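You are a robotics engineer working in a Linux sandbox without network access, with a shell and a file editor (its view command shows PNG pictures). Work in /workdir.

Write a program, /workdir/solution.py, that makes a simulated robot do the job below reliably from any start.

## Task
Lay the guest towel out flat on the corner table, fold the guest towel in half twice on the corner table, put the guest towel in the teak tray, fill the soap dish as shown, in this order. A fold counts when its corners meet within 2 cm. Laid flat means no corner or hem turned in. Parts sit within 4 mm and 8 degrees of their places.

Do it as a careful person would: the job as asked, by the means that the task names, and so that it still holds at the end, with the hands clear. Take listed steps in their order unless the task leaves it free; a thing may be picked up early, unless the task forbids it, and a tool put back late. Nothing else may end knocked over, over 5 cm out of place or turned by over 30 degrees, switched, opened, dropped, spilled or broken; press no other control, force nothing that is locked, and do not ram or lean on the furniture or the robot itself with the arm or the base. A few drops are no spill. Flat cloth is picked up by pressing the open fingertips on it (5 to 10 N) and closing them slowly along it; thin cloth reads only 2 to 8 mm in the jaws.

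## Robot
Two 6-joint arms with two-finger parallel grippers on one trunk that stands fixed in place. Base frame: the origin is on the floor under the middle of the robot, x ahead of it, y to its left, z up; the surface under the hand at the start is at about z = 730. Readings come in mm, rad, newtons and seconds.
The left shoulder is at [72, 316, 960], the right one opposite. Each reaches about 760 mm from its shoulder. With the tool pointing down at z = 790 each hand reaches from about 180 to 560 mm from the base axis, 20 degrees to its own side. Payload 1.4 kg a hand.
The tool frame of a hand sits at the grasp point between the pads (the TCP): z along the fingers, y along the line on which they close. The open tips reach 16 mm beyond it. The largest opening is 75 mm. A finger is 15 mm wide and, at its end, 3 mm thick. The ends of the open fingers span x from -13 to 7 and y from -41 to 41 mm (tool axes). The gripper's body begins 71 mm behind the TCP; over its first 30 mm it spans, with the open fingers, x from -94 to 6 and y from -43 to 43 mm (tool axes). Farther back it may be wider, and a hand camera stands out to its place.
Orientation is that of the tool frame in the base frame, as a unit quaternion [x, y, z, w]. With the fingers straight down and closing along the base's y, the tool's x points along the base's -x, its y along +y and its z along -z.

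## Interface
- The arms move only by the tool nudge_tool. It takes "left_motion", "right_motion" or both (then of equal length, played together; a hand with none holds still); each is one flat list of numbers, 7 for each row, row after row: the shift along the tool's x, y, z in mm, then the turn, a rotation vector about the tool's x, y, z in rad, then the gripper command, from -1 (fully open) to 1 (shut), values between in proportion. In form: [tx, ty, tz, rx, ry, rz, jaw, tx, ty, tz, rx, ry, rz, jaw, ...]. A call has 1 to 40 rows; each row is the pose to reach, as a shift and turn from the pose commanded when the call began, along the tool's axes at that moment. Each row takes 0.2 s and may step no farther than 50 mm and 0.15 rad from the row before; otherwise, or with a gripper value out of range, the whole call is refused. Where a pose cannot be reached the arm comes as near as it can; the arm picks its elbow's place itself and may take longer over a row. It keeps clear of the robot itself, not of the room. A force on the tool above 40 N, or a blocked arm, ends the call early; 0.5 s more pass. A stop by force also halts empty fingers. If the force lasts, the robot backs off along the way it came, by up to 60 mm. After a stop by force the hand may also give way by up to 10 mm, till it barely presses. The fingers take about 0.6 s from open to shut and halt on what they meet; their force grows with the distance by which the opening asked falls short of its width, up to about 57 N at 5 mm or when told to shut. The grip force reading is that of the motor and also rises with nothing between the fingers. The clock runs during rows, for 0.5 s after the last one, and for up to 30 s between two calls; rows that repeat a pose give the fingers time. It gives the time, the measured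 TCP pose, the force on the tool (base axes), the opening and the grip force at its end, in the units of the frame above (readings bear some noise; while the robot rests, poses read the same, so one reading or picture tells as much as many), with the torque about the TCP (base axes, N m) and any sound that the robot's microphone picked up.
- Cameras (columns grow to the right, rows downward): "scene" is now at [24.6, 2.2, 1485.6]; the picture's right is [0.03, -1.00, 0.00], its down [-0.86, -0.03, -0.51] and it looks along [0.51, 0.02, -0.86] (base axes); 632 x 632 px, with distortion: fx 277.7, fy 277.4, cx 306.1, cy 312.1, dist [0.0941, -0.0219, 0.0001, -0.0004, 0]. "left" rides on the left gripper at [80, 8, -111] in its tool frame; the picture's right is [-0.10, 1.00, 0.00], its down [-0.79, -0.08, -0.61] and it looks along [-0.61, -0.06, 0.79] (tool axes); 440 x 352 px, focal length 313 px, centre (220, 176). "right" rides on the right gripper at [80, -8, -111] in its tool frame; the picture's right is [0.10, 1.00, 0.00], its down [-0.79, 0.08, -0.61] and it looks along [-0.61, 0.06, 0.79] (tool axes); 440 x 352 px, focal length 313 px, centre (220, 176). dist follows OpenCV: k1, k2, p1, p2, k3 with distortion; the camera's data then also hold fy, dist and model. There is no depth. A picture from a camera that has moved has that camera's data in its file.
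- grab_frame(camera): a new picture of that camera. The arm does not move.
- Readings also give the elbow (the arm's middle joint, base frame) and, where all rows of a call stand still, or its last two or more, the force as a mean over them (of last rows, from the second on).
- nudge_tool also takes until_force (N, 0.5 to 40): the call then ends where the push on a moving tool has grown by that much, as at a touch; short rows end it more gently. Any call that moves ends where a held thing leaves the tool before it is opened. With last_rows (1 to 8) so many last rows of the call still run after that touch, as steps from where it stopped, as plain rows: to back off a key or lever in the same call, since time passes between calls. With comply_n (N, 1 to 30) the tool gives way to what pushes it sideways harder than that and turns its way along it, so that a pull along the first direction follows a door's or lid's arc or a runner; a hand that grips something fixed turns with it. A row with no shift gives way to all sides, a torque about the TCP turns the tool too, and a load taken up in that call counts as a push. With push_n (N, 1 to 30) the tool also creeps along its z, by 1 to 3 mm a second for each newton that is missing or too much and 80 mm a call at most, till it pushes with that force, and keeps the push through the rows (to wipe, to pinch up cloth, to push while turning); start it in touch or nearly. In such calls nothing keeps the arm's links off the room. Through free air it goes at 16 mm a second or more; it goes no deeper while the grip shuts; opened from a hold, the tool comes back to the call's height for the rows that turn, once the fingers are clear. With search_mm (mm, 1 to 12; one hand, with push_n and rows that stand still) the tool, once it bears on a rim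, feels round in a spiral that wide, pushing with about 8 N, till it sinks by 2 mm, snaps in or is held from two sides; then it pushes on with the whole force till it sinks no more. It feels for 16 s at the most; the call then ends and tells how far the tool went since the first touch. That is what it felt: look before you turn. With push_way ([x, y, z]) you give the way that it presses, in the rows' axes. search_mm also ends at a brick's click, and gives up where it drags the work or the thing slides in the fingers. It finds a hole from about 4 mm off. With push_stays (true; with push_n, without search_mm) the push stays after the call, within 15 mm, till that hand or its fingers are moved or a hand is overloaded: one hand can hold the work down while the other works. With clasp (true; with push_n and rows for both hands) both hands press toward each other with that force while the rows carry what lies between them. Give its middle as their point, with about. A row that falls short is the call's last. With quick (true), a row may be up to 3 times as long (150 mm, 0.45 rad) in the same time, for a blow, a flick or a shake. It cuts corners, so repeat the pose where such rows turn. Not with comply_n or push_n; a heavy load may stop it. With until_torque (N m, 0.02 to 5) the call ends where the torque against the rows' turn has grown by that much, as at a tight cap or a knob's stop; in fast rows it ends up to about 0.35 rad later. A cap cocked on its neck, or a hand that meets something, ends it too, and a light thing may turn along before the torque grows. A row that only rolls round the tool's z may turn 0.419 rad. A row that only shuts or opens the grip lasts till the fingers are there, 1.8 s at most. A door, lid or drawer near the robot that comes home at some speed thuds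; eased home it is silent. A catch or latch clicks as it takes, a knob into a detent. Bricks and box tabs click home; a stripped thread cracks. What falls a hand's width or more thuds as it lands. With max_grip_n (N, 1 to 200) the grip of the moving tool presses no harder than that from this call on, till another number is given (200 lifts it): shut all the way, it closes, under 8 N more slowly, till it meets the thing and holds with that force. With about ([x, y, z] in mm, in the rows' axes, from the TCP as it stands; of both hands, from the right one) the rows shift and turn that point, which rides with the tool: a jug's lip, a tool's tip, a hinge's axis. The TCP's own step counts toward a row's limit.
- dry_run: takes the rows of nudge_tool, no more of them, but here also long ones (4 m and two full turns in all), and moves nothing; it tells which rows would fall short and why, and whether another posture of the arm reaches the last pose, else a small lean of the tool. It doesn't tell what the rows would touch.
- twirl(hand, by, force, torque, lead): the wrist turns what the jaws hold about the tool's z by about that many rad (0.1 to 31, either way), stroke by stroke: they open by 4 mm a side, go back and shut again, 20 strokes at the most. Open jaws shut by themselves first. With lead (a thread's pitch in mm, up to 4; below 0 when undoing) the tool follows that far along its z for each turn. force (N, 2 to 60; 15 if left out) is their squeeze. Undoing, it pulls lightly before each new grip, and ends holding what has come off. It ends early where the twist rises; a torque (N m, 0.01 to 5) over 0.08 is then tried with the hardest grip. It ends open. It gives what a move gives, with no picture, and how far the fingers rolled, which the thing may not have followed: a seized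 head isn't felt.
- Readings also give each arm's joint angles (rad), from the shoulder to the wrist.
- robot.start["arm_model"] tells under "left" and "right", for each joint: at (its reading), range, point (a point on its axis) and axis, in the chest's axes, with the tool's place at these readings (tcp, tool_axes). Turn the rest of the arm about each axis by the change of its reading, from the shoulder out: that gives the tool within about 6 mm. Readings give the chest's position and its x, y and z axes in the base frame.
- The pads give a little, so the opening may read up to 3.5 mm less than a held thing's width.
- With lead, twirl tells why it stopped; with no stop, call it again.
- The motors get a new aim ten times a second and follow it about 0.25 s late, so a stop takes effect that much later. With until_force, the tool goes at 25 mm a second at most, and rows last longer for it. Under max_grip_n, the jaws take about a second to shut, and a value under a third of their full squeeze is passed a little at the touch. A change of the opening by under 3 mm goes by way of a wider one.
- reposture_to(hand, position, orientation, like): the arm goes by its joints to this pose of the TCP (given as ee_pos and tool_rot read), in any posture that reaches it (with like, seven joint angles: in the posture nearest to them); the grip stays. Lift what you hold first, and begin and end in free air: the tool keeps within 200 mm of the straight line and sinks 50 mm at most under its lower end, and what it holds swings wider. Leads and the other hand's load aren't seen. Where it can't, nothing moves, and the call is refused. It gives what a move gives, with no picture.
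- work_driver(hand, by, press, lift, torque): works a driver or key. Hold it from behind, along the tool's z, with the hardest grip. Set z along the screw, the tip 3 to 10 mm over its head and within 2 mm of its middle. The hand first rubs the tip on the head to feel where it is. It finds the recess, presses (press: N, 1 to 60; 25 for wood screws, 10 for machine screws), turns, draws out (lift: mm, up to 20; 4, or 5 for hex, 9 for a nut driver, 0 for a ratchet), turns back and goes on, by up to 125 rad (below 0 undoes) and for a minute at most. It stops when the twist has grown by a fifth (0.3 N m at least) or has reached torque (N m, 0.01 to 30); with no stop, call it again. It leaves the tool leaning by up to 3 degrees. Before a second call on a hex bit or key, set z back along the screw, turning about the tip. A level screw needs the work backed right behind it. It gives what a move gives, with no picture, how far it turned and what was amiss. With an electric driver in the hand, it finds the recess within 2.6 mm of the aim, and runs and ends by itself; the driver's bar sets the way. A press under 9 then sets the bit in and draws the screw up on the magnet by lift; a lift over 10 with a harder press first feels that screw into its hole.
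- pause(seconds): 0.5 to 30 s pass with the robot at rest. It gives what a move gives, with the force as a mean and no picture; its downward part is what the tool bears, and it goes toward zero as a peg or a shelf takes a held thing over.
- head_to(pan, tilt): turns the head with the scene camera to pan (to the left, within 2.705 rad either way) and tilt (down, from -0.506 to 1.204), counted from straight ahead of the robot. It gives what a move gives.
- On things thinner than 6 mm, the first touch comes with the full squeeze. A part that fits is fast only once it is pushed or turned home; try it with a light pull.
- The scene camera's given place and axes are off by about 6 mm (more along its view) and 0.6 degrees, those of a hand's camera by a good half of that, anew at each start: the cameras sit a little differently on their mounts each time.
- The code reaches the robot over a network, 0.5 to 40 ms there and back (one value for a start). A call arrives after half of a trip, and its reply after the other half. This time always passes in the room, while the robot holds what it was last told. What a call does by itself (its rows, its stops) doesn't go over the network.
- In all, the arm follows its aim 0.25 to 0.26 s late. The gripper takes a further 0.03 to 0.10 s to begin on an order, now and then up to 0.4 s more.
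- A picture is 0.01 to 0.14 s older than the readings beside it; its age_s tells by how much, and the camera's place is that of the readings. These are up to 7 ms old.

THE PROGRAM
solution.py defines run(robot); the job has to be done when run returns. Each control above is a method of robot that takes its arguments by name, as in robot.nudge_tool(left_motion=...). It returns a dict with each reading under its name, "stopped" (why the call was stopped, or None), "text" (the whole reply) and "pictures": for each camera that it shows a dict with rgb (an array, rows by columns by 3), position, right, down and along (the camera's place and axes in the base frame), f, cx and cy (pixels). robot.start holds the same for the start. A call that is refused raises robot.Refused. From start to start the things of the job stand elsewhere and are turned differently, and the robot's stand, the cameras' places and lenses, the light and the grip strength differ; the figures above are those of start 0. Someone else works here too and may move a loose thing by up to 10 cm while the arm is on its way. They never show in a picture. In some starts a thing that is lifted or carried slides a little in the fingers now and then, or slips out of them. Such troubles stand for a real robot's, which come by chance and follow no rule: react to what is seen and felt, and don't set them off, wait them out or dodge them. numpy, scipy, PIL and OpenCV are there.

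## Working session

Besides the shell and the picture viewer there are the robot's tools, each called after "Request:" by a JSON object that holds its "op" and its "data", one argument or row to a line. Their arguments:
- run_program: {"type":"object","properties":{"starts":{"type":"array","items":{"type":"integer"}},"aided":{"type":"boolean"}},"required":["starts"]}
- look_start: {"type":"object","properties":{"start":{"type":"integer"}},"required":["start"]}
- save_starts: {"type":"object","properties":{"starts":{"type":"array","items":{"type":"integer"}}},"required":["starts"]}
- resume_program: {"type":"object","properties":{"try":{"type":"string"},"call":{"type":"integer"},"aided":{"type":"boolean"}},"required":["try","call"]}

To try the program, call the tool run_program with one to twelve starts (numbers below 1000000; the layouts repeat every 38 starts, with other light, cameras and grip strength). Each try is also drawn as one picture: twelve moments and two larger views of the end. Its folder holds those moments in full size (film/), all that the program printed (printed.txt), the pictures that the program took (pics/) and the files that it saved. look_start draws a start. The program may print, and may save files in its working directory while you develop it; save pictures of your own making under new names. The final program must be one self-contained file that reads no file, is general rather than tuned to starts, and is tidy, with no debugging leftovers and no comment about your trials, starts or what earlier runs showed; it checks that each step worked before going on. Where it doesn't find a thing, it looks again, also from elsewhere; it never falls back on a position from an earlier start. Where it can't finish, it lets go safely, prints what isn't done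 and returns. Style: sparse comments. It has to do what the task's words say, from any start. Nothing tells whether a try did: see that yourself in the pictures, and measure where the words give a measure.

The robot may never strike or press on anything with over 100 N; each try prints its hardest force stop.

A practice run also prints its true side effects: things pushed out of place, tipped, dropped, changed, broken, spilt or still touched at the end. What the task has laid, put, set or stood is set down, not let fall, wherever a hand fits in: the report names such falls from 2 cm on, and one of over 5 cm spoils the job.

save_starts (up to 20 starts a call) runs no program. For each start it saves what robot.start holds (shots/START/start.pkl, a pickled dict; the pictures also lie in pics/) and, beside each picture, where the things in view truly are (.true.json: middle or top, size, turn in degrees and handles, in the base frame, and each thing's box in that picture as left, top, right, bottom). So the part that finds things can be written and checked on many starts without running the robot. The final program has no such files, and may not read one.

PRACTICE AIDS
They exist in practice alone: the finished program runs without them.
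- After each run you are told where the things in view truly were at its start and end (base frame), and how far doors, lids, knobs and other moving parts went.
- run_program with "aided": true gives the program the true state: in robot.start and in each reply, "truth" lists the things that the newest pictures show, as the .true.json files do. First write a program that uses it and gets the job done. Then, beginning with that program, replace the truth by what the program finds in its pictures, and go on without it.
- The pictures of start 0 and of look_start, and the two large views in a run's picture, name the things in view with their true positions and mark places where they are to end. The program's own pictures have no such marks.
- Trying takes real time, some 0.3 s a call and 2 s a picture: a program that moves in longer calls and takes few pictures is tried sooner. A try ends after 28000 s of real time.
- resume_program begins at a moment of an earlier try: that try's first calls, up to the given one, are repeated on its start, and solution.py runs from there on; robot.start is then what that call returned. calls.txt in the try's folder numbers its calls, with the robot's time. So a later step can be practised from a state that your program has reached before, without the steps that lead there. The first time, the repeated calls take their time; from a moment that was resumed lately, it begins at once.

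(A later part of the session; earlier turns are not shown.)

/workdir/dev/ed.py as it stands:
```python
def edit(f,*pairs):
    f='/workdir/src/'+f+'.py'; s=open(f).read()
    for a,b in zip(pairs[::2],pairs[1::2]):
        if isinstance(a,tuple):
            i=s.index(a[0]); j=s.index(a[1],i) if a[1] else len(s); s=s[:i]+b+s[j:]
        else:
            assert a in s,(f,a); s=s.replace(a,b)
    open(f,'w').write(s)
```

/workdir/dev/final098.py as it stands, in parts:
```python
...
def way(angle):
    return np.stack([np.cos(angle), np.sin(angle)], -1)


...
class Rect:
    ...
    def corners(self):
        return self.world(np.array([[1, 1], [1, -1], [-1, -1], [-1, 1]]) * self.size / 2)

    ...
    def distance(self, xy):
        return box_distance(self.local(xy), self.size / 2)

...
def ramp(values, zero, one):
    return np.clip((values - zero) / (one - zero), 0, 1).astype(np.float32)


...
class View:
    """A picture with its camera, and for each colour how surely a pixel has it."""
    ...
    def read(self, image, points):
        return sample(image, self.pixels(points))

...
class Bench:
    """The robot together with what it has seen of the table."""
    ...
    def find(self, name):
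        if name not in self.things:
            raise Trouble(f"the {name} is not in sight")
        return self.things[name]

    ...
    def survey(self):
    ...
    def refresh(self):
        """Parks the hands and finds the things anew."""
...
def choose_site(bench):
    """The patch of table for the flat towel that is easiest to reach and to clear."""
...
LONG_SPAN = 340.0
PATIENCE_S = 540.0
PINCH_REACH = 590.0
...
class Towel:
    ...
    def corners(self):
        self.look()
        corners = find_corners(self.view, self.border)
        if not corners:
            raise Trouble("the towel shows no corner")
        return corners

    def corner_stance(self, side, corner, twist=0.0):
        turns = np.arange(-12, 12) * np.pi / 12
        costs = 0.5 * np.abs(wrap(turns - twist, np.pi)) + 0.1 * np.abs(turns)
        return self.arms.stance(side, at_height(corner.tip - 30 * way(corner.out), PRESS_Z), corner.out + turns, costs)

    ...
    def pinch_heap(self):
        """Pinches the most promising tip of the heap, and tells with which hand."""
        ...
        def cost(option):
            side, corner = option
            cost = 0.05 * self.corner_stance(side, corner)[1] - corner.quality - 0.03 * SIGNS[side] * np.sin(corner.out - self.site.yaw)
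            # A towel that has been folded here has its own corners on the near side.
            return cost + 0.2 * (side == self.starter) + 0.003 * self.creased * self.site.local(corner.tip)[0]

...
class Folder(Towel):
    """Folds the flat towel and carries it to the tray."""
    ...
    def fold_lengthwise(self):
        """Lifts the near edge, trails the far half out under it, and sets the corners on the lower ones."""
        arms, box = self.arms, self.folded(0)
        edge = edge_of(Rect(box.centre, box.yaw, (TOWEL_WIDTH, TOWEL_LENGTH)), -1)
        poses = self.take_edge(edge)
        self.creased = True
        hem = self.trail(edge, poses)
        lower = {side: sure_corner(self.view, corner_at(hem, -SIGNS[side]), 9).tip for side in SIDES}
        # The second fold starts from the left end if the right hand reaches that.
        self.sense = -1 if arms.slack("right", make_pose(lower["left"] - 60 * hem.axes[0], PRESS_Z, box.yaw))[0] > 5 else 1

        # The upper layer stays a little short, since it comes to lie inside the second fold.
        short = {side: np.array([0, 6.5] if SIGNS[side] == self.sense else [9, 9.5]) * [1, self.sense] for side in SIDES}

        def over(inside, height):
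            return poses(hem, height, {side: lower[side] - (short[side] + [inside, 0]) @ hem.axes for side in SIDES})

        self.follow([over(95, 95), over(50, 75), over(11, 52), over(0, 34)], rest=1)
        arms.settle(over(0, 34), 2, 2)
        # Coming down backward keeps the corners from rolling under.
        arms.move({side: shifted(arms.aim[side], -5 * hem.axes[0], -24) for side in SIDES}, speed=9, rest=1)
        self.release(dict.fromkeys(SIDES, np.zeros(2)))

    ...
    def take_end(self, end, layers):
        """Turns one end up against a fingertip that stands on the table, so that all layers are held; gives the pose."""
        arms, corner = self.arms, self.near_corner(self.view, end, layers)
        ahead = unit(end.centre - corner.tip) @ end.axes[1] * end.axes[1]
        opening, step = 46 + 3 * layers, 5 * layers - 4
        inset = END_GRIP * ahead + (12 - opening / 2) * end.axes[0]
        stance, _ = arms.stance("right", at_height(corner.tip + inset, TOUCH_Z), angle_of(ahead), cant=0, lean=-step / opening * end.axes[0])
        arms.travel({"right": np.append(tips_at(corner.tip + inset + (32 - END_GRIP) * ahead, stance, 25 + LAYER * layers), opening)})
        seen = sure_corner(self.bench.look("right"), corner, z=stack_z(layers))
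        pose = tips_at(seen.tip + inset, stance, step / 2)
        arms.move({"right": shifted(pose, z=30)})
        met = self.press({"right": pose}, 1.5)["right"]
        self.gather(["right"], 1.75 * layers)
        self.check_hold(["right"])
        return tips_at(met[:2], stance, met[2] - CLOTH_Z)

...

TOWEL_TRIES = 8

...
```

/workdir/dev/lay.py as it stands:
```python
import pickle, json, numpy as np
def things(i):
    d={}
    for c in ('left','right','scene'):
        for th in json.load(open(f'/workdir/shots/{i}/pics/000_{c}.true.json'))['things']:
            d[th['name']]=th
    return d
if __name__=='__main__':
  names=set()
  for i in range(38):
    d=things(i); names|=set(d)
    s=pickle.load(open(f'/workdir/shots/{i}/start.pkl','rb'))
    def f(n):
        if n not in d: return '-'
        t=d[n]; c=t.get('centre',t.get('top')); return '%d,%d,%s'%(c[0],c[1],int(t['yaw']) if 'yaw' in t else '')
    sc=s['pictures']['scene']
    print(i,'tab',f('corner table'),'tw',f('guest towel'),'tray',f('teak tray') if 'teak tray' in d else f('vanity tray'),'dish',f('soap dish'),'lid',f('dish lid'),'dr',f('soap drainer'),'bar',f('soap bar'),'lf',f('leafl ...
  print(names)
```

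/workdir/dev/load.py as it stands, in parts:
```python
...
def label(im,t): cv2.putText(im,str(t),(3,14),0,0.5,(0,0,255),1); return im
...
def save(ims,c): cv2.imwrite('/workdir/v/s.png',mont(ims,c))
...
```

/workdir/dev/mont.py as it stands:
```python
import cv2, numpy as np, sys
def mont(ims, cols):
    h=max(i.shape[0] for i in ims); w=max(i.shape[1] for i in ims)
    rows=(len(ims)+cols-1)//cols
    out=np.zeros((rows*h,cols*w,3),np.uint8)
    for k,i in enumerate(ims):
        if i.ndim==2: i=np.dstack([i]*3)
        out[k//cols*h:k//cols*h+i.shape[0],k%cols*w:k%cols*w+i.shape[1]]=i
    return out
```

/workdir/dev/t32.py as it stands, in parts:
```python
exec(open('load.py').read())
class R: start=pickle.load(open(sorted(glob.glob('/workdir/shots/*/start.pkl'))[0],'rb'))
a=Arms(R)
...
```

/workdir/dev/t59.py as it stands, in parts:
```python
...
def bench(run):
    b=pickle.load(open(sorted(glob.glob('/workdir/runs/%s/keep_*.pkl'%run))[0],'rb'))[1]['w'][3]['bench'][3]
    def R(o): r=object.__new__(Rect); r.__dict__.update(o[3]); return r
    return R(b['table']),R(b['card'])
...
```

Request:
{"op": "run_program", "data": {
  "starts": [140,142,143,144,147,150]
}}

```text
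start 140: the program ran to its end; ended at 523 s after 326 calls; force stops 0; side effects: none; picture: runs/098_start140/film.png
truly, at the start (base frame, mm): guest towel middle [448.0, -8.0, 753.0], its own corners [[506.0, 82.0, 733.0], [394.0, -41.0, 733.0], [376.0, -168.0, 733.0], [554.0, 72.0, 733.0]], 24% lying open; corner table top [495.0, -70.0, 730.0], turned -90.0 degrees; vanity tray top [472.0, -388.0, 736.0], turned -80.0 degrees; soap drainer middle [305.0, 369.0, 741.0], turned 118.0 degrees; soap bar middle [314.0, 250.0, 740.0], turned 73.0 degrees; dish lid middle [528.0, 359.0, 756.0], turned -96.0 degrees; soap dish middle [432.0, 320.0, 738.0], turned -90.0 degrees
truly, at the end (base frame, mm): guest towel middle [452.0, -404.0, 749.0], its own corners [[360.0, -506.0, 739.0], [361.0, -504.0, 745.0], [367.0, -505.0, 752.0], [382.0, -503.0, 739.0]], 26% lying open; corner table top [495.0, -70.0, 730.0], turned -90.0 degrees; vanity tray top [472.0, -383.0, 736.0], turned -80.0 degrees; dish lid middle [428.0, 321.0, 773.0], turned 88.0 degrees

start 142: the program ran to its end; ended at 597 s after 309 calls; force stops 0; side effects: none; picture: runs/098_start142/film.png
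truly, at the start (base frame, mm): guest towel middle [487.0, -56.0, 752.0], its own corners [[501.0, 49.0, 733.0], [451.0, -109.0, 733.0], [491.0, -233.0, 733.0], [554.0, 59.0, 733.0]], 24% lying open; corner table top [545.0, -120.0, 730.0], turned -90.0 degrees; vanity tray top [534.0, -407.0, 736.0], turned -101.0 degrees; soap drainer middle [343.0, 185.0, 741.0], turned -60.0 degrees; soap bar middle [376.0, 379.0, 740.0], turned 163.0 degrees; dish lid middle [577.0, 204.0, 756.0], turned -99.0 degrees; soap dish middle [482.0, 270.0, 738.0], turned -90.0 degrees; teak tray middle [534.0, -407.0, 744.0], turned -101.0 degrees
truly, at the end (base frame, mm): guest towel middle [424.0, -153.0, 733.0], its own corners [[295.0, -405.0, 735.0], [281.0, 91.0, 733.0], [572.0, 97.0, 735.0], [580.0, -394.0, 733.0]], 98% lying open; corner table top [545.0, -120.0, 730.0], turned -90.0 degrees; vanity tray top [536.0, -551.0, 736.0], turned -89.0 degrees; soap drainer middle [345.0, 177.0, 741.0], turned 1.0 degrees; soap bar middle [376.0, 379.0, 740.0], turned 163.0 degrees; dish lid middle [577.0, 204.0, 756.0], turned -99.0 degrees
Stopped, as the towel has taken too long. Not done: lay the towel flat, fold it once, fold it again, put it in the tray, put the tray back, fill the soap dish.

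start 143: the program ran to its end; ended at 394 s after 248 calls; force stops 0; side effects: vanity tray tipped; vanity tray on the floor; vanity tray is still touched; picture: runs/098_start143/film.png
truly, at the start (base frame, mm): guest towel middle [422.0, -115.0, 753.0], its own corners [[412.0, -10.0, 733.0], [396.0, -175.0, 733.0], [502.0, -276.0, 739.0], [465.0, 10.0, 733.0]], 26% lying open; corner table top [545.0, -120.0, 730.0], turned -90.0 degrees; vanity tray top [445.0, -349.0, 736.0], turned -88.0 degrees; soap drainer middle [365.0, 315.0, 741.0], turned -158.0 degrees; soap bar middle [319.0, 125.0, 740.0], turned -124.0 degrees; dish lid middle [568.0, 215.0, 756.0], turned -94.0 degrees; teak tray middle [445.0, -349.0, 744.0], turned -88.0 degrees; soap dish middle [482.0, 270.0, 738.0], turned -90.0 degrees
truly, at the end (base frame, mm): guest towel middle [431.0, -141.0, 733.0], its own corners [[588.0, 102.0, 733.0], [580.0, -387.0, 733.0], [288.0, -384.0, 734.0], [297.0, 109.0, 733.0]], 99% lying open; corner table top [545.0, -120.0, 730.0], turned -90.0 degrees; soap drainer middle [365.0, 315.0, 741.0], turned -158.0 degrees; soap bar middle [364.0, 196.0, 740.0], turned -179.0 degrees; dish lid middle [568.0, 215.0, 756.0], turned -94.0 degrees
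Stopped, as the tray is not in sight. Not done: lay the towel flat, fold it once, fold it again, put it in the tray, put the tray back, fill the soap dish.

start 144: the program ran to its end; ended at 581 s after 286 calls; force stops 0; side effects: none; picture: runs/098_start144/film.png
truly, at the start (base frame, mm): guest towel middle [423.0, -30.0, 753.0], its own corners [[416.0, 75.0, 733.0], [399.0, -90.0, 733.0], [467.0, -187.0, 733.0], [461.0, 98.0, 733.0]], 24% lying open; vanity tray top [535.0, -387.0, 736.0], turned -78.0 degrees; soap drainer middle [333.0, 427.0, 741.0], turned 28.0 degrees; soap bar middle [382.0, 180.0, 740.0], turned 15.0 degrees; dish lid middle [580.0, 275.0, 756.0], turned -103.0 degrees; soap dish middle [482.0, 320.0, 738.0], turned -90.0 degrees
truly, at the end (base frame, mm): guest towel middle [379.0, -263.0, 747.0], its own corners [[309.0, -71.0, 733.0], [432.0, -363.0, 763.0], [405.0, -348.0, 772.0], [339.0, -246.0, 733.0]], 32% lying open; corner table top [545.0, -70.0, 730.0], turned -90.0 degrees; vanity tray top [536.0, -502.0, 736.0], turned -90.0 degrees; soap drainer middle [333.0, 427.0, 741.0], turned 28.0 degrees; soap bar middle [385.0, 235.0, 740.0], turned -90.0 degrees; dish lid middle [580.0, 275.0, 756.0], turned -103.0 degrees
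Stopped, as the towel has taken too long. Not done: lay the towel flat, fold it once, fold it again, put it in the tray, put the tray back, fill the soap dish.

start 147: the program ran to its end; ended at 590 s after 276 calls; force stops 1, the hardest at 40 N; side effects: none; picture: runs/098_start147/film.png
truly, at the start (base frame, mm): guest towel middle [430.0, -55.0, 753.0], its own corners [[436.0, 49.0, 733.0], [398.0, -111.0, 733.0], [451.0, -224.0, 733.0], [490.0, 64.0, 733.0]], 25% lying open; vanity tray top [466.0, -383.0, 736.0], turned -89.0 degrees; soap drainer middle [380.0, 316.0, 741.0], turned -121.0 degrees; soap bar middle [317.0, 165.0, 740.0], turned -20.0 degrees; dish lid middle [585.0, 303.0, 756.0], turned -83.0 degrees; soap dish middle [482.0, 270.0, 738.0], turned -90.0 degrees; teak tray middle [466.0, -383.0, 744.0], turned -89.0 degrees
truly, at the end (base frame, mm): guest towel middle [331.0, 30.0, 744.0], its own corners [[442.0, 48.0, 733.0], [278.0, 88.0, 755.0], [351.0, 150.0, 747.0], [316.0, -215.0, 747.0]], 35% lying open; corner table top [545.0, -120.0, 730.0], turned -90.0 degrees; vanity tray top [466.0, -572.0, 736.0], turned -90.0 degrees; soap drainer middle [380.0, 316.0, 741.0], turned -121.0 degrees; soap bar middle [317.0, 165.0, 740.0], turned -20.0 degrees; dish lid middle [585.0, 303.0, 756.0], turned -83.0 degrees
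Stopped, as the towel has taken too long. Not done: lay the towel flat, fold it once, fold it again, put it in the tray, put the tray back, fill the soap dish.

start 150: the program ran to its end; ended at 568 s after 352 calls; force stops 0; side effects: none; picture: runs/098_start150/film.png
truly, at the start (base frame, mm): guest towel middle [427.0, -51.0, 753.0], its own corners [[422.0, 56.0, 733.0], [402.0, -108.0, 733.0], [467.0, -220.0, 733.0], [476.0, 74.0, 733.0]], 24% lying open; vanity tray top [459.0, -412.0, 736.0], turned -67.0 degrees; soap drainer middle [308.0, 305.0, 741.0], turned 109.0 degrees; soap bar middle [331.0, 182.0, 740.0], turned 88.0 degrees; dish lid middle [538.0, 333.0, 756.0], turned -84.0 degrees; soap dish middle [432.0, 320.0, 738.0], turned -90.0 degrees; teak tray middle [459.0, -412.0, 744.0], turned -67.0 degrees
truly, at the end (base frame, mm): guest towel middle [459.0, -431.0, 749.0], its own corners [[391.0, -550.0, 741.0], [396.0, -552.0, 746.0], [397.0, -553.0, 752.0], [397.0, -540.0, 739.0]], 26% lying open; corner table top [495.0, -70.0, 730.0], turned -90.0 degrees; vanity tray top [458.0, -418.0, 736.0], turned -67.0 degrees; dish lid middle [432.0, 321.0, 773.0], turned 90.0 degrees
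```

```bash
cd /workdir; ls runs/098_start143/pics | grep png | tr '\n' ' ' | sed 's/.png//g'; cat > dev/t64.py <<'E'
import sys,glob,cv2,numpy as np
sys.path.insert(0,'/workdir/dev')
from mont import mont
def sheet(runs,out,cols,sc):
    ims=[]
    for r in runs:
        last=None
        for f in sorted(glob.glob('/workdir/runs/098_start%d/pics/*scene.png'%r))[2:]:
            im=cv2.imread(f)[170:420,210:570]
            b=cv2.blur(im,(5,5)).astype(int)
            if last is not None and (np.abs(b-last).max(2)>40).mean()<0.002: continue
            last=b; im=cv2.resize(im,None,fx=sc,fy=sc,interpolation=cv2.INTER_AREA)
            cv2.putText(im,'%d %s'%(r,f.split('/')[-1][:3]),(3,14),0,.5,(0,0,255),1); ims.append(im)
    cv2.imwrite(out,mont(ims,cols))
sheet([143,142],'/workdir/v/s1.png',7,.72); sheet([144,147],'/workdir/v/s2.png',7,.72)
E
python3 dev/t64.py
```

```text
000_left 000_right 000_scene 005_scene 007_scene 009_left 012_left 014_left 017_right 019_right 021_right 024_scene 025_scene 027_right 038_scene 040_left 043_left 049_scene 051_left 054_left 062_left 087_scene 088_scene 089_scene 091_right 102_scene 104_left 121_scene 130_scene 134_scene 136_right 153_scene 161_scene 163_left 181_scene 186_scene 188_right 206_scene 208_scene 211_scene 213_scene 215_scene 217_scene 220_scene 222_scene 224_scene 226_scene 229_scene 231_scene 233_scene 235_scene 238_scene 240_scene 242_scene 244_scene 247_scene 249_scene 251_scene 253_scene 256_scene 258_scene 260_scene 262_scene 265_scene 267_scene 269_scene 271_scene 274_scene 276_scene 
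```

View /workdir/v/s1.png

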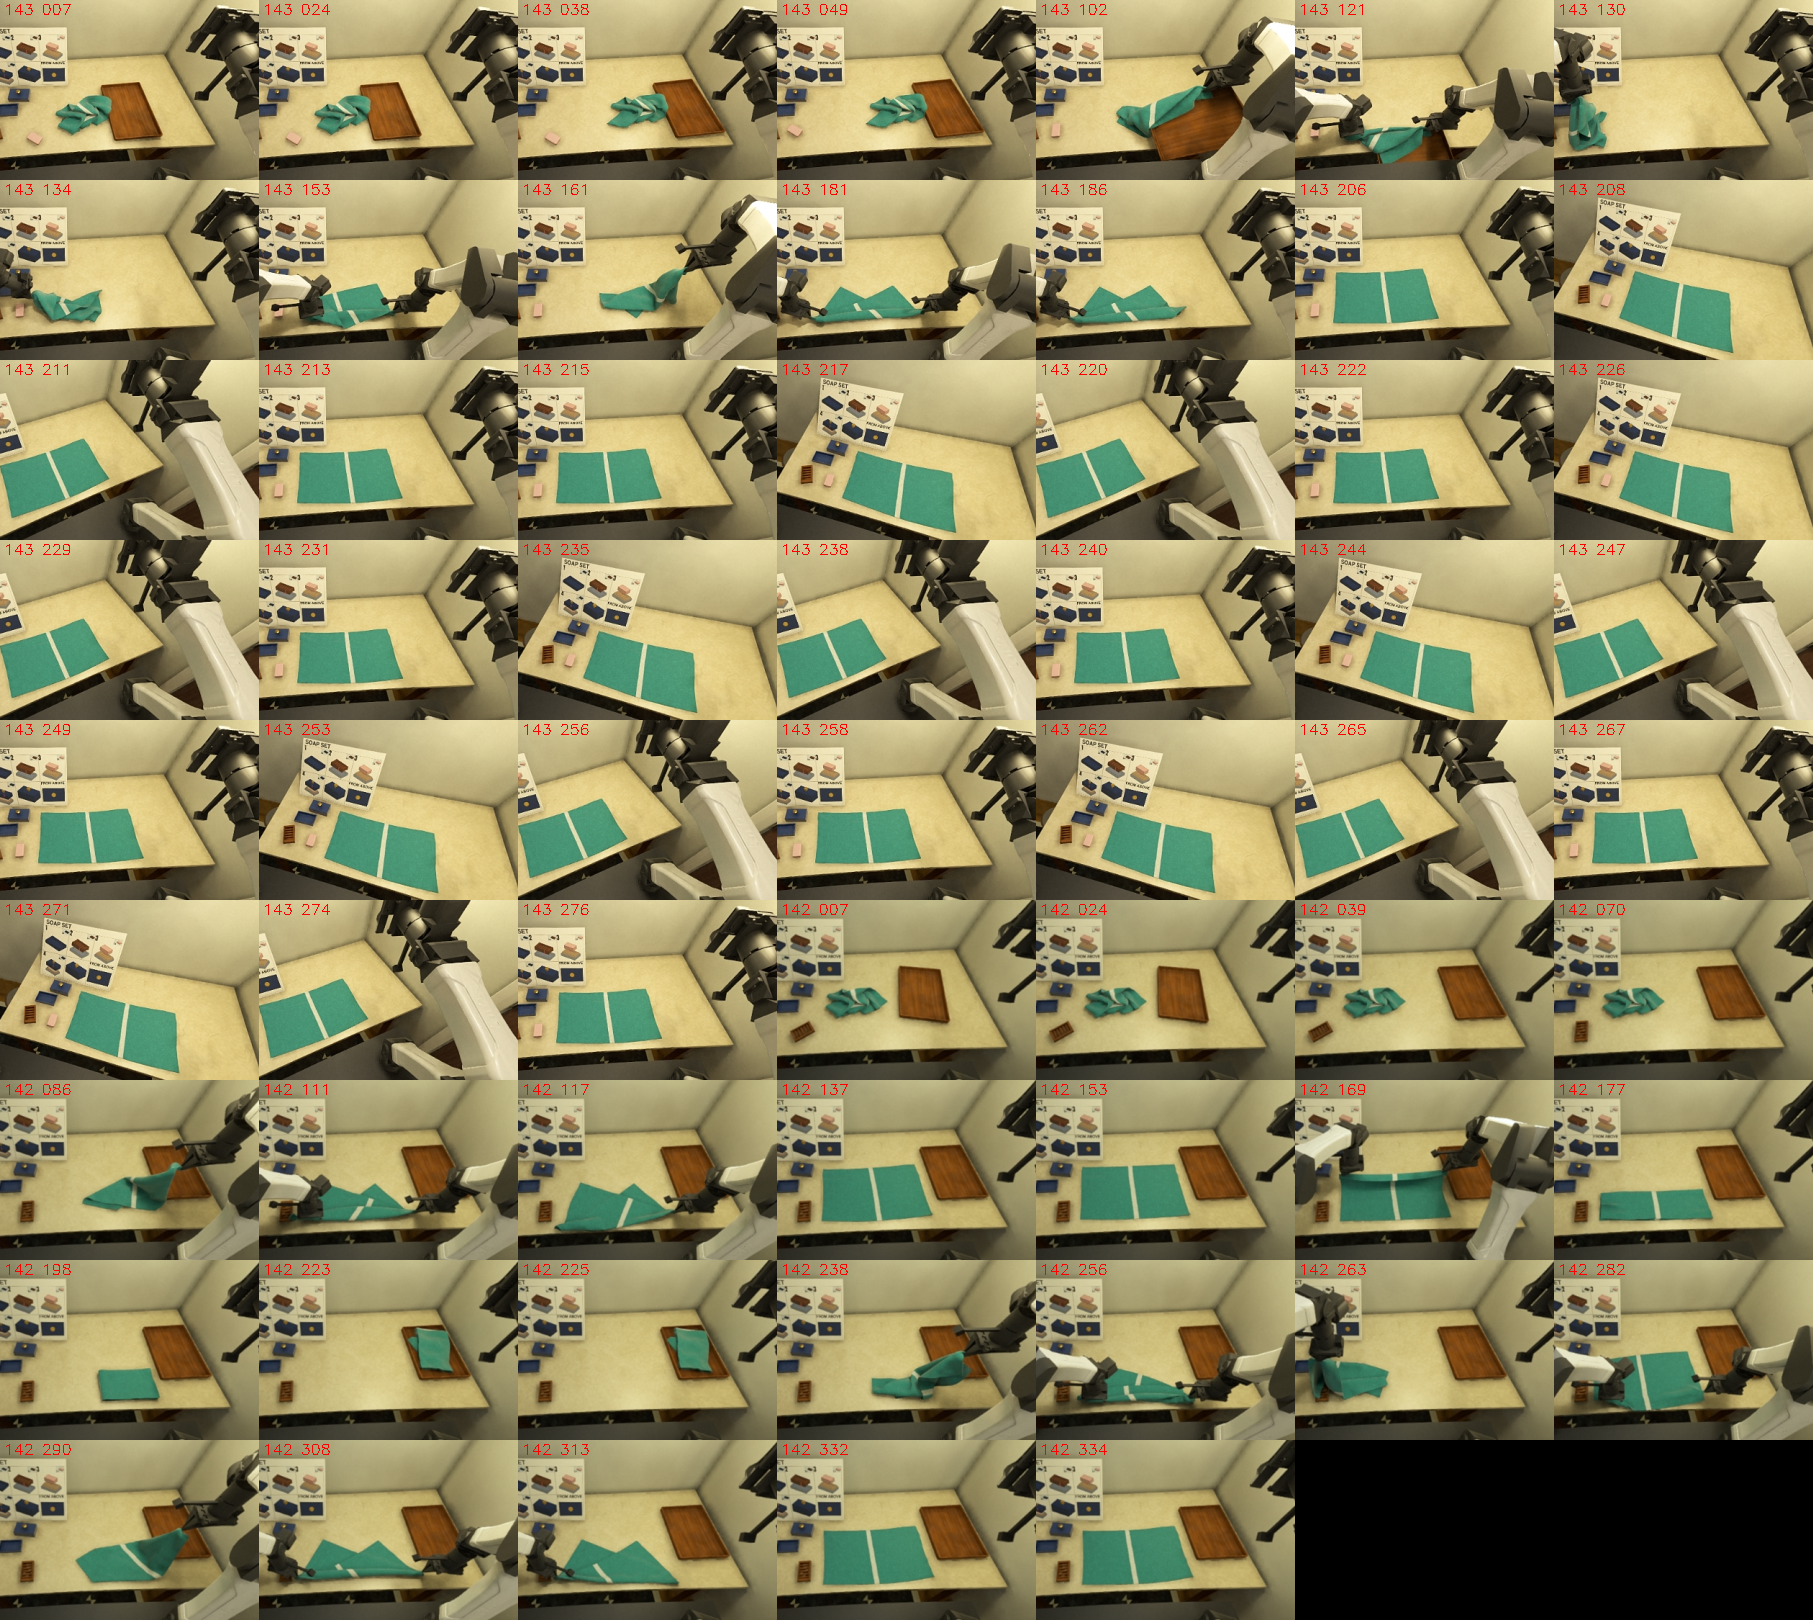

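View /workdir/v/s2.png

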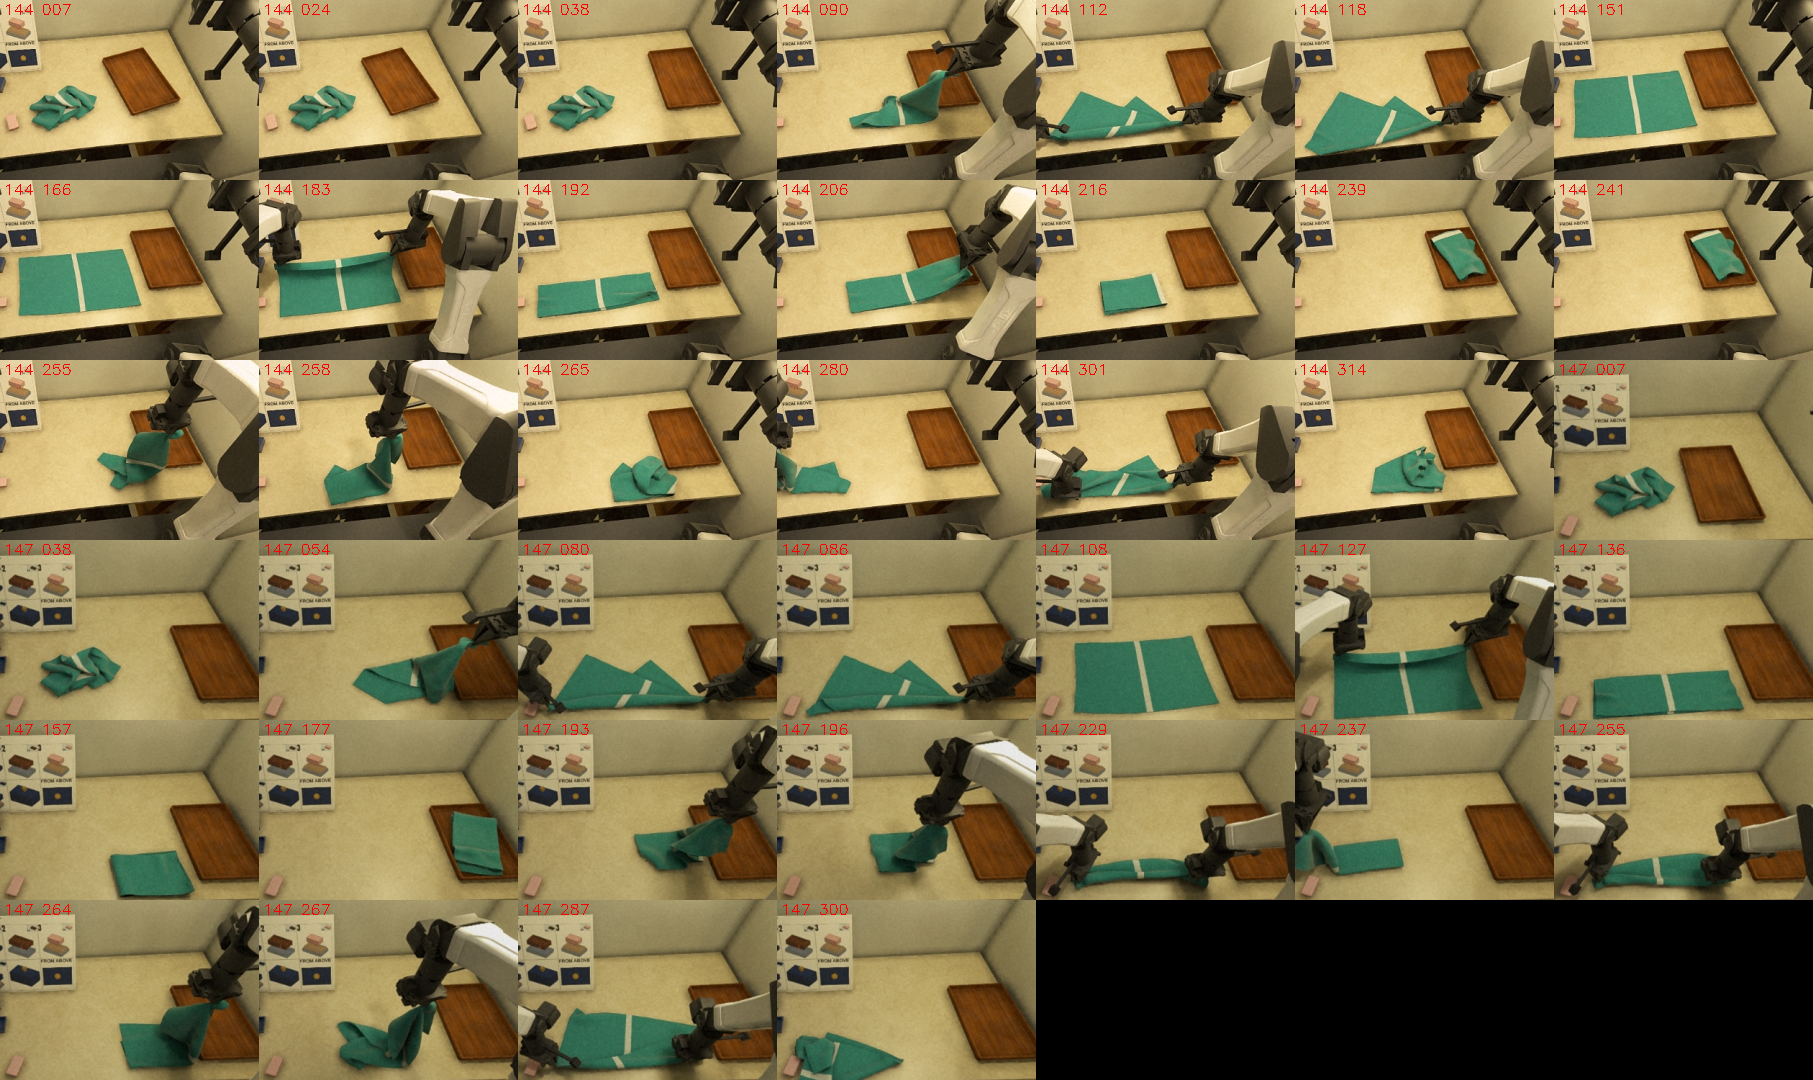

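```bash
cd /workdir/dev; cat > t65.py <<'E'
exec(open('load.py').read())
import json
def P(r,n):
    f=glob.glob('/workdir/runs/098_start%d/pics/%03d_*.png'%(r,n))[0]; j=json.load(open(f[:-3]+'json'))
    return f,j
print(P(142,223)[1])
ims=[]
for r,a,b in ((142,198,223),(147,157,177),(144,216,239),(140,0,0),(150,0,0)):
    F=sorted(glob.glob('/workdir/runs/098_start%d/pics/*.png'%r))
    if not a:
        k=[i for i in range(len(F)-2) if 'right' in F[i] and 'right' in F[i+1] and 'scene' in F[i+2]][-1]; a,b=[int(F[i].split('/')[-1][:3]) for i in (k-2,k+2)]
    F=[f for f in F if a<=int(f.split('/')[-1][:3])<=b]
    for f in (F[0],F[-2],F[-1]):
        im=cv2.imread(f)
        if 'scene' in f:
            m=(im[...,1].astype(int)>1.5*im[...,2])&(im[...,1]>50); ys,xs=np.nonzero(m); x,y=int(np.median(xs)),int(np.median(ys)); im=cv2.resize(im[y-60:y+60,x-75:x+75],(440,352),interpolation=cv2.INTER_CUBIC)
        ims.append(cv2.resize(label(im,'%d %s'%(r,f[-13:-4])),None,fx=.7,fy=.7,interpolation=cv2.INTER_AREA))
ims.append(cv2.resize(cv2.imread('/workdir/runs/098_start143/pics/091_right.png'),None,fx=.7,fy=.7))
save(ims,6)
E
python3 t65.py; grep -a -A16 'keep q' ../runs/09[5-7]*/log.txt | grep -a -E '^\S*[-:]# end' | cut -c9-70;  for f in ../runs/09[5-7]*/log.txt; do grep -a -A24 'keep q' $f | grep -a -E ' g [0-9]\.| g 1[0-9]\.| g 2[0-9]\.' | awk '{printf "%s ", $NF} END{print "'${f:12:8}'"}'; done
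```

```text
{'position': [25.4, -3.2, 1486.4], 'right': [-0.0448, -0.999, 0.0], 'down': [-0.8514, 0.0382, -0.5231], 'along': [0.5226, -0.0234, -0.8523], 'f': 241.5, 'cx': 306.1, 'cy': 312.1, 'fy': 241.2, 'dist': [0.0941, -0.0219, 0.0001, -0.0004, 0], 'model': 'radial', 'age_s': 0.048}
095_start103/log.txt-# end [-5.8  3. ] 0.42
095_start110/log.txt-# end [-13.2   2.8] 0.52
095_start77/log.txt-# end [  1.2 -12. ] 0.55
095_start83/log.txt-# end [-8.2 -3. ] 0.47
095_start87/log.txt-# end [-13.2 -21.5] 0.4
095_start98/log.txt-# end [-0.2 -5.2] 0.52
096_start116/log.txt-# end [-0.5 25.8] 0.45
096_start123/log.txt-# end [-1. 17.] 0.56
096_start124/log.txt-# end [  2.8 -17.5] 0.55
097_start131/log.txt-# end [4.5 1.8] 0.62
097_start137/log.txt-# end [-4.  -1.2] 0.59
097_start139/log.txt-# end [-3.   1.2] 0.59
097_start162/log.txt-# end [  8.8 -15. ] 0.49
097_start164/log.txt-# end [14. 11.] 0.45
8.6 8.3 8.2 8.2 start103
8.2 7.8 7.4 7.4 start110
8.6 8.4 8.4 8.4 start77/
8.0 8.0 7.7 7.7 start83/
9.9 9.6 9.0 9.0 9.0 start87/
13.2 12.9 8.2 7.9 start98/
8.6 8.2 8.2 8.2 start116
start118
8.8 8.5 8.4 8.4 8.3 start123
9.0 9.0 8.2 8.2 start124
start126
start129
9.2 9.2 8.5 8.5 start131
start135
13.2 12.7 7.6 7.6 6.5 start137
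8.0 7.7 7.0 7.0 start139
9.0 8.8 8.2 8.2 8.2 start162
10.4 10.0 9.0 8.8 start164
```

View /workdir/v/s.png

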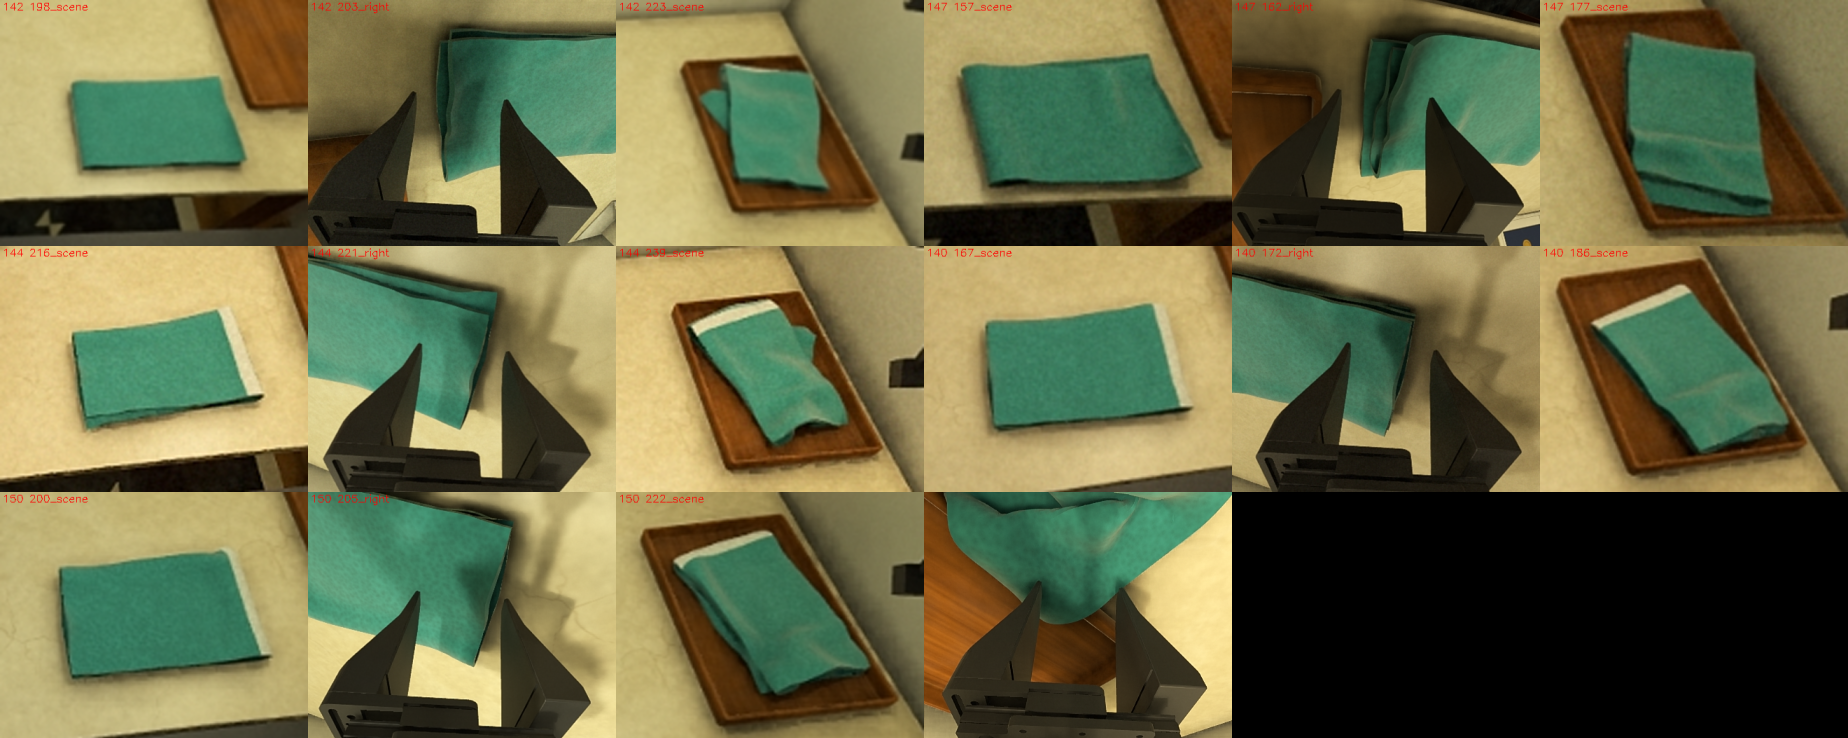

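```bash
cd /workdir; rm -rf dev/src098; cp -r src dev/src098; python3 - <<'E'
exec(open('dev/ed.py').read())
edit('g_towel', 'PATIENCE_S = 540.0', 'PATIENCE_S = 3000.0',
'''            # A towel that has been folded here''', '''            # Cloth that lies over the tray's rim would be pinched together with it.
            cost += 3 * ramp(abs(self.bench.find("tray").distance(corner.tip - 40 * way(corner.out))), 50, 30)
            # A towel that has been folded here''')
edit('h_fold', '[0, 6.5] if', '[0, 4.5] if', '46 + 3 * layers', '42 + 5 * layers')
edit('i_main', 'TOWEL_TRIES = 8', 'TOWEL_TRIES = 12')
E
cat src/[a-z]_*.py | grep -v '#D$' > solution.py; python3 -m py_compile solution.py && diff dev/final098.py solution.py
cat > dev/t66.py <<'E'
import sys,glob,json,pickle,types
sys.path.insert(0,'/workdir')
from solution import *
np.set_printoptions(precision=0,suppress=True)
start=pickle.load(open(sorted(glob.glob('/workdir/shots/*/start.pkl'))[0],'rb'))
def V(f): return View({**json.load(open(f[:-3]+'json')),'rgb':cv2.imread(f)[...,::-1]})
for r,n in ((143,89),(142,75),(142,227),(147,181),(144,243),(147,42),(140,42),(150,42)):
    F=sorted(glob.glob('/workdir/runs/098_start%d/pics/*scene.png'%r)); f=[f for f in F if int(f.split('/')[-1][:3])<=n][-1]
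    b=Bench(types.SimpleNamespace(start=start)); b.arms.park=lambda *a:None
    b.look=lambda c='scene':V(F[1]); b.survey(); w=Folder(b,choose_site(b))
    b.look=lambda c='scene':V(f); b.refresh()
    d=lambda c:float(b.find('tray').distance(c.tip-40*way(c.out)))
    w.pinch=lambda side,c:print(r,f[-13:-10],side,c.tip,'q %.2f rim %d reach %.1f'%(c.quality,d(c),w.corner_stance(side,c)[1]),'| all',[(round(c.quality,2),int(d(c))) for c in w.corners()[:4]])
    w.pinch_heap()
E
python3 dev/t66.py | sed 's/np.float64//g'; grep -nE '#' solution.py | grep -v -- '-----' | cut -c1-150
```

```text
1294c1294
< PATIENCE_S = 540.0
---
> PATIENCE_S = 3000.0
1492a1493,1494
>             # Cloth that lies over the tray's rim would be pinched together with it.
>             cost += 3 * ramp(abs(self.bench.find("tray").distance(corner.tip - 40 * way(corner.out))), 50, 30)
1726c1728
<         short = {side: np.array([0, 6.5] if SIGNS[side] == self.sense else [9, 9.5]) * [1, self.sense] for side in SIDES}
---
>         short = {side: np.array([0, 4.5] if SIGNS[side] == self.sense else [9, 9.5]) * [1, self.sense] for side in SIDES}
1745c1747
<         opening, step = 46 + 3 * layers, 5 * layers - 4
---
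>         opening, step = 42 + 5 * layers, 5 * layers - 4
1814c1816
< TOWEL_TRIES = 8
---
> TOWEL_TRIES = 12
143 089 left [ 371. -127.] q 0.32 rim 254 reach 0.6 | all [((0.34), -8), ((0.32), 254), ((0.3), 217), ((0.22), 166)]
142 072 right [ 485. -234.] q 0.59 rim 253 reach 0.1 | all [((0.59), 253), ((0.37), 491), ((0.31), 489), ((0.2), 457)]
142 227 right [ 436. -469.] q 0.47 rim -56 reach 0.3 | all [((0.47), -56), ((0.37), -65), ((0.31), -20), ((0.28), -38)]
147 181 right [ 318. -617.] q 0.51 rim -51 reach 0.4 | all [((0.51), -49), ((0.51), -51), ((0.38), -10), ((0.27), -59)]
144 243 right [ 397. -465.] q 0.45 rim -66 reach 0.3 | all [((0.48), -52), ((0.45), -66), ((0.43), -42), ((0.37), -50)]
147 040 right [ 449. -226.] q 0.72 rim 279 reach 0.1 | all [((0.72), 279), ((0.46), 514), ((0.44), 512), ((0.33), 465)]
140 040 right [ 365. -169.] q 0.74 rim 263 reach 0.3 | all [((0.74), 263), ((0.43), 494), ((0.37), 466), ((0.29), 420)]
150 038 right [ 488. -223.] q 0.68 rim 215 reach 0.1 | all [((0.68), 215), ((0.49), 452), ((0.37), 413), ((0.36), 462)]
18:# A seated part is the box of its colour that shows once it is in the dish.
368:# Balls round an arm, as (link, x, y, z, radius); the links are hand, wrist and forearm.
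529:            # Each arm lags its aim, so hands that are close together have to go slowly.
556:        # Cloth that settles in the jaws ends a call just as a lost thing does.
926:        # The tray stands level, so any lean that it shows is the hand's own.
1043:# How the hand may be turned against each part, and at what cost.
1143:            # A part that has slipped from the fingers may lean on something.
1240:        # The rounded bar does not show its height; it is judged by its place alone.
1444:        # The tail has to stay within reach of the left hand.
1471:                # Held by its middle, the towel hangs too short to trail.
1493:            # Cloth that lies over the tray's rim would be pinched together with it.
1495:            # A towel that has been folded here has its own corners on the near side.
1506:        # Whatever one hand holds, what hangs lowest is a corner; so the hands take turns.
1532:            # Laid the other way, the towel has its other layer on top and its corners near.
1644:# The least and greatest size of the towel after none, one and two folds.
1724:        # The second fold starts from the left end if the right hand reaches that.
1727:        # The upper layer stays a little short, since it comes to lie inside the second fold.
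1735:        # Coming down backward keeps the corners from rolling under.
1769:        # The hand has to lean back as it lets go; the strip is drawn to where it can.
1781:        # Backing up with a turn sheds the flap that may have flopped on top beside the fingers.
1805:        # The last stretch runs sideways, which draws out the flap that droops beside the fingers.
```

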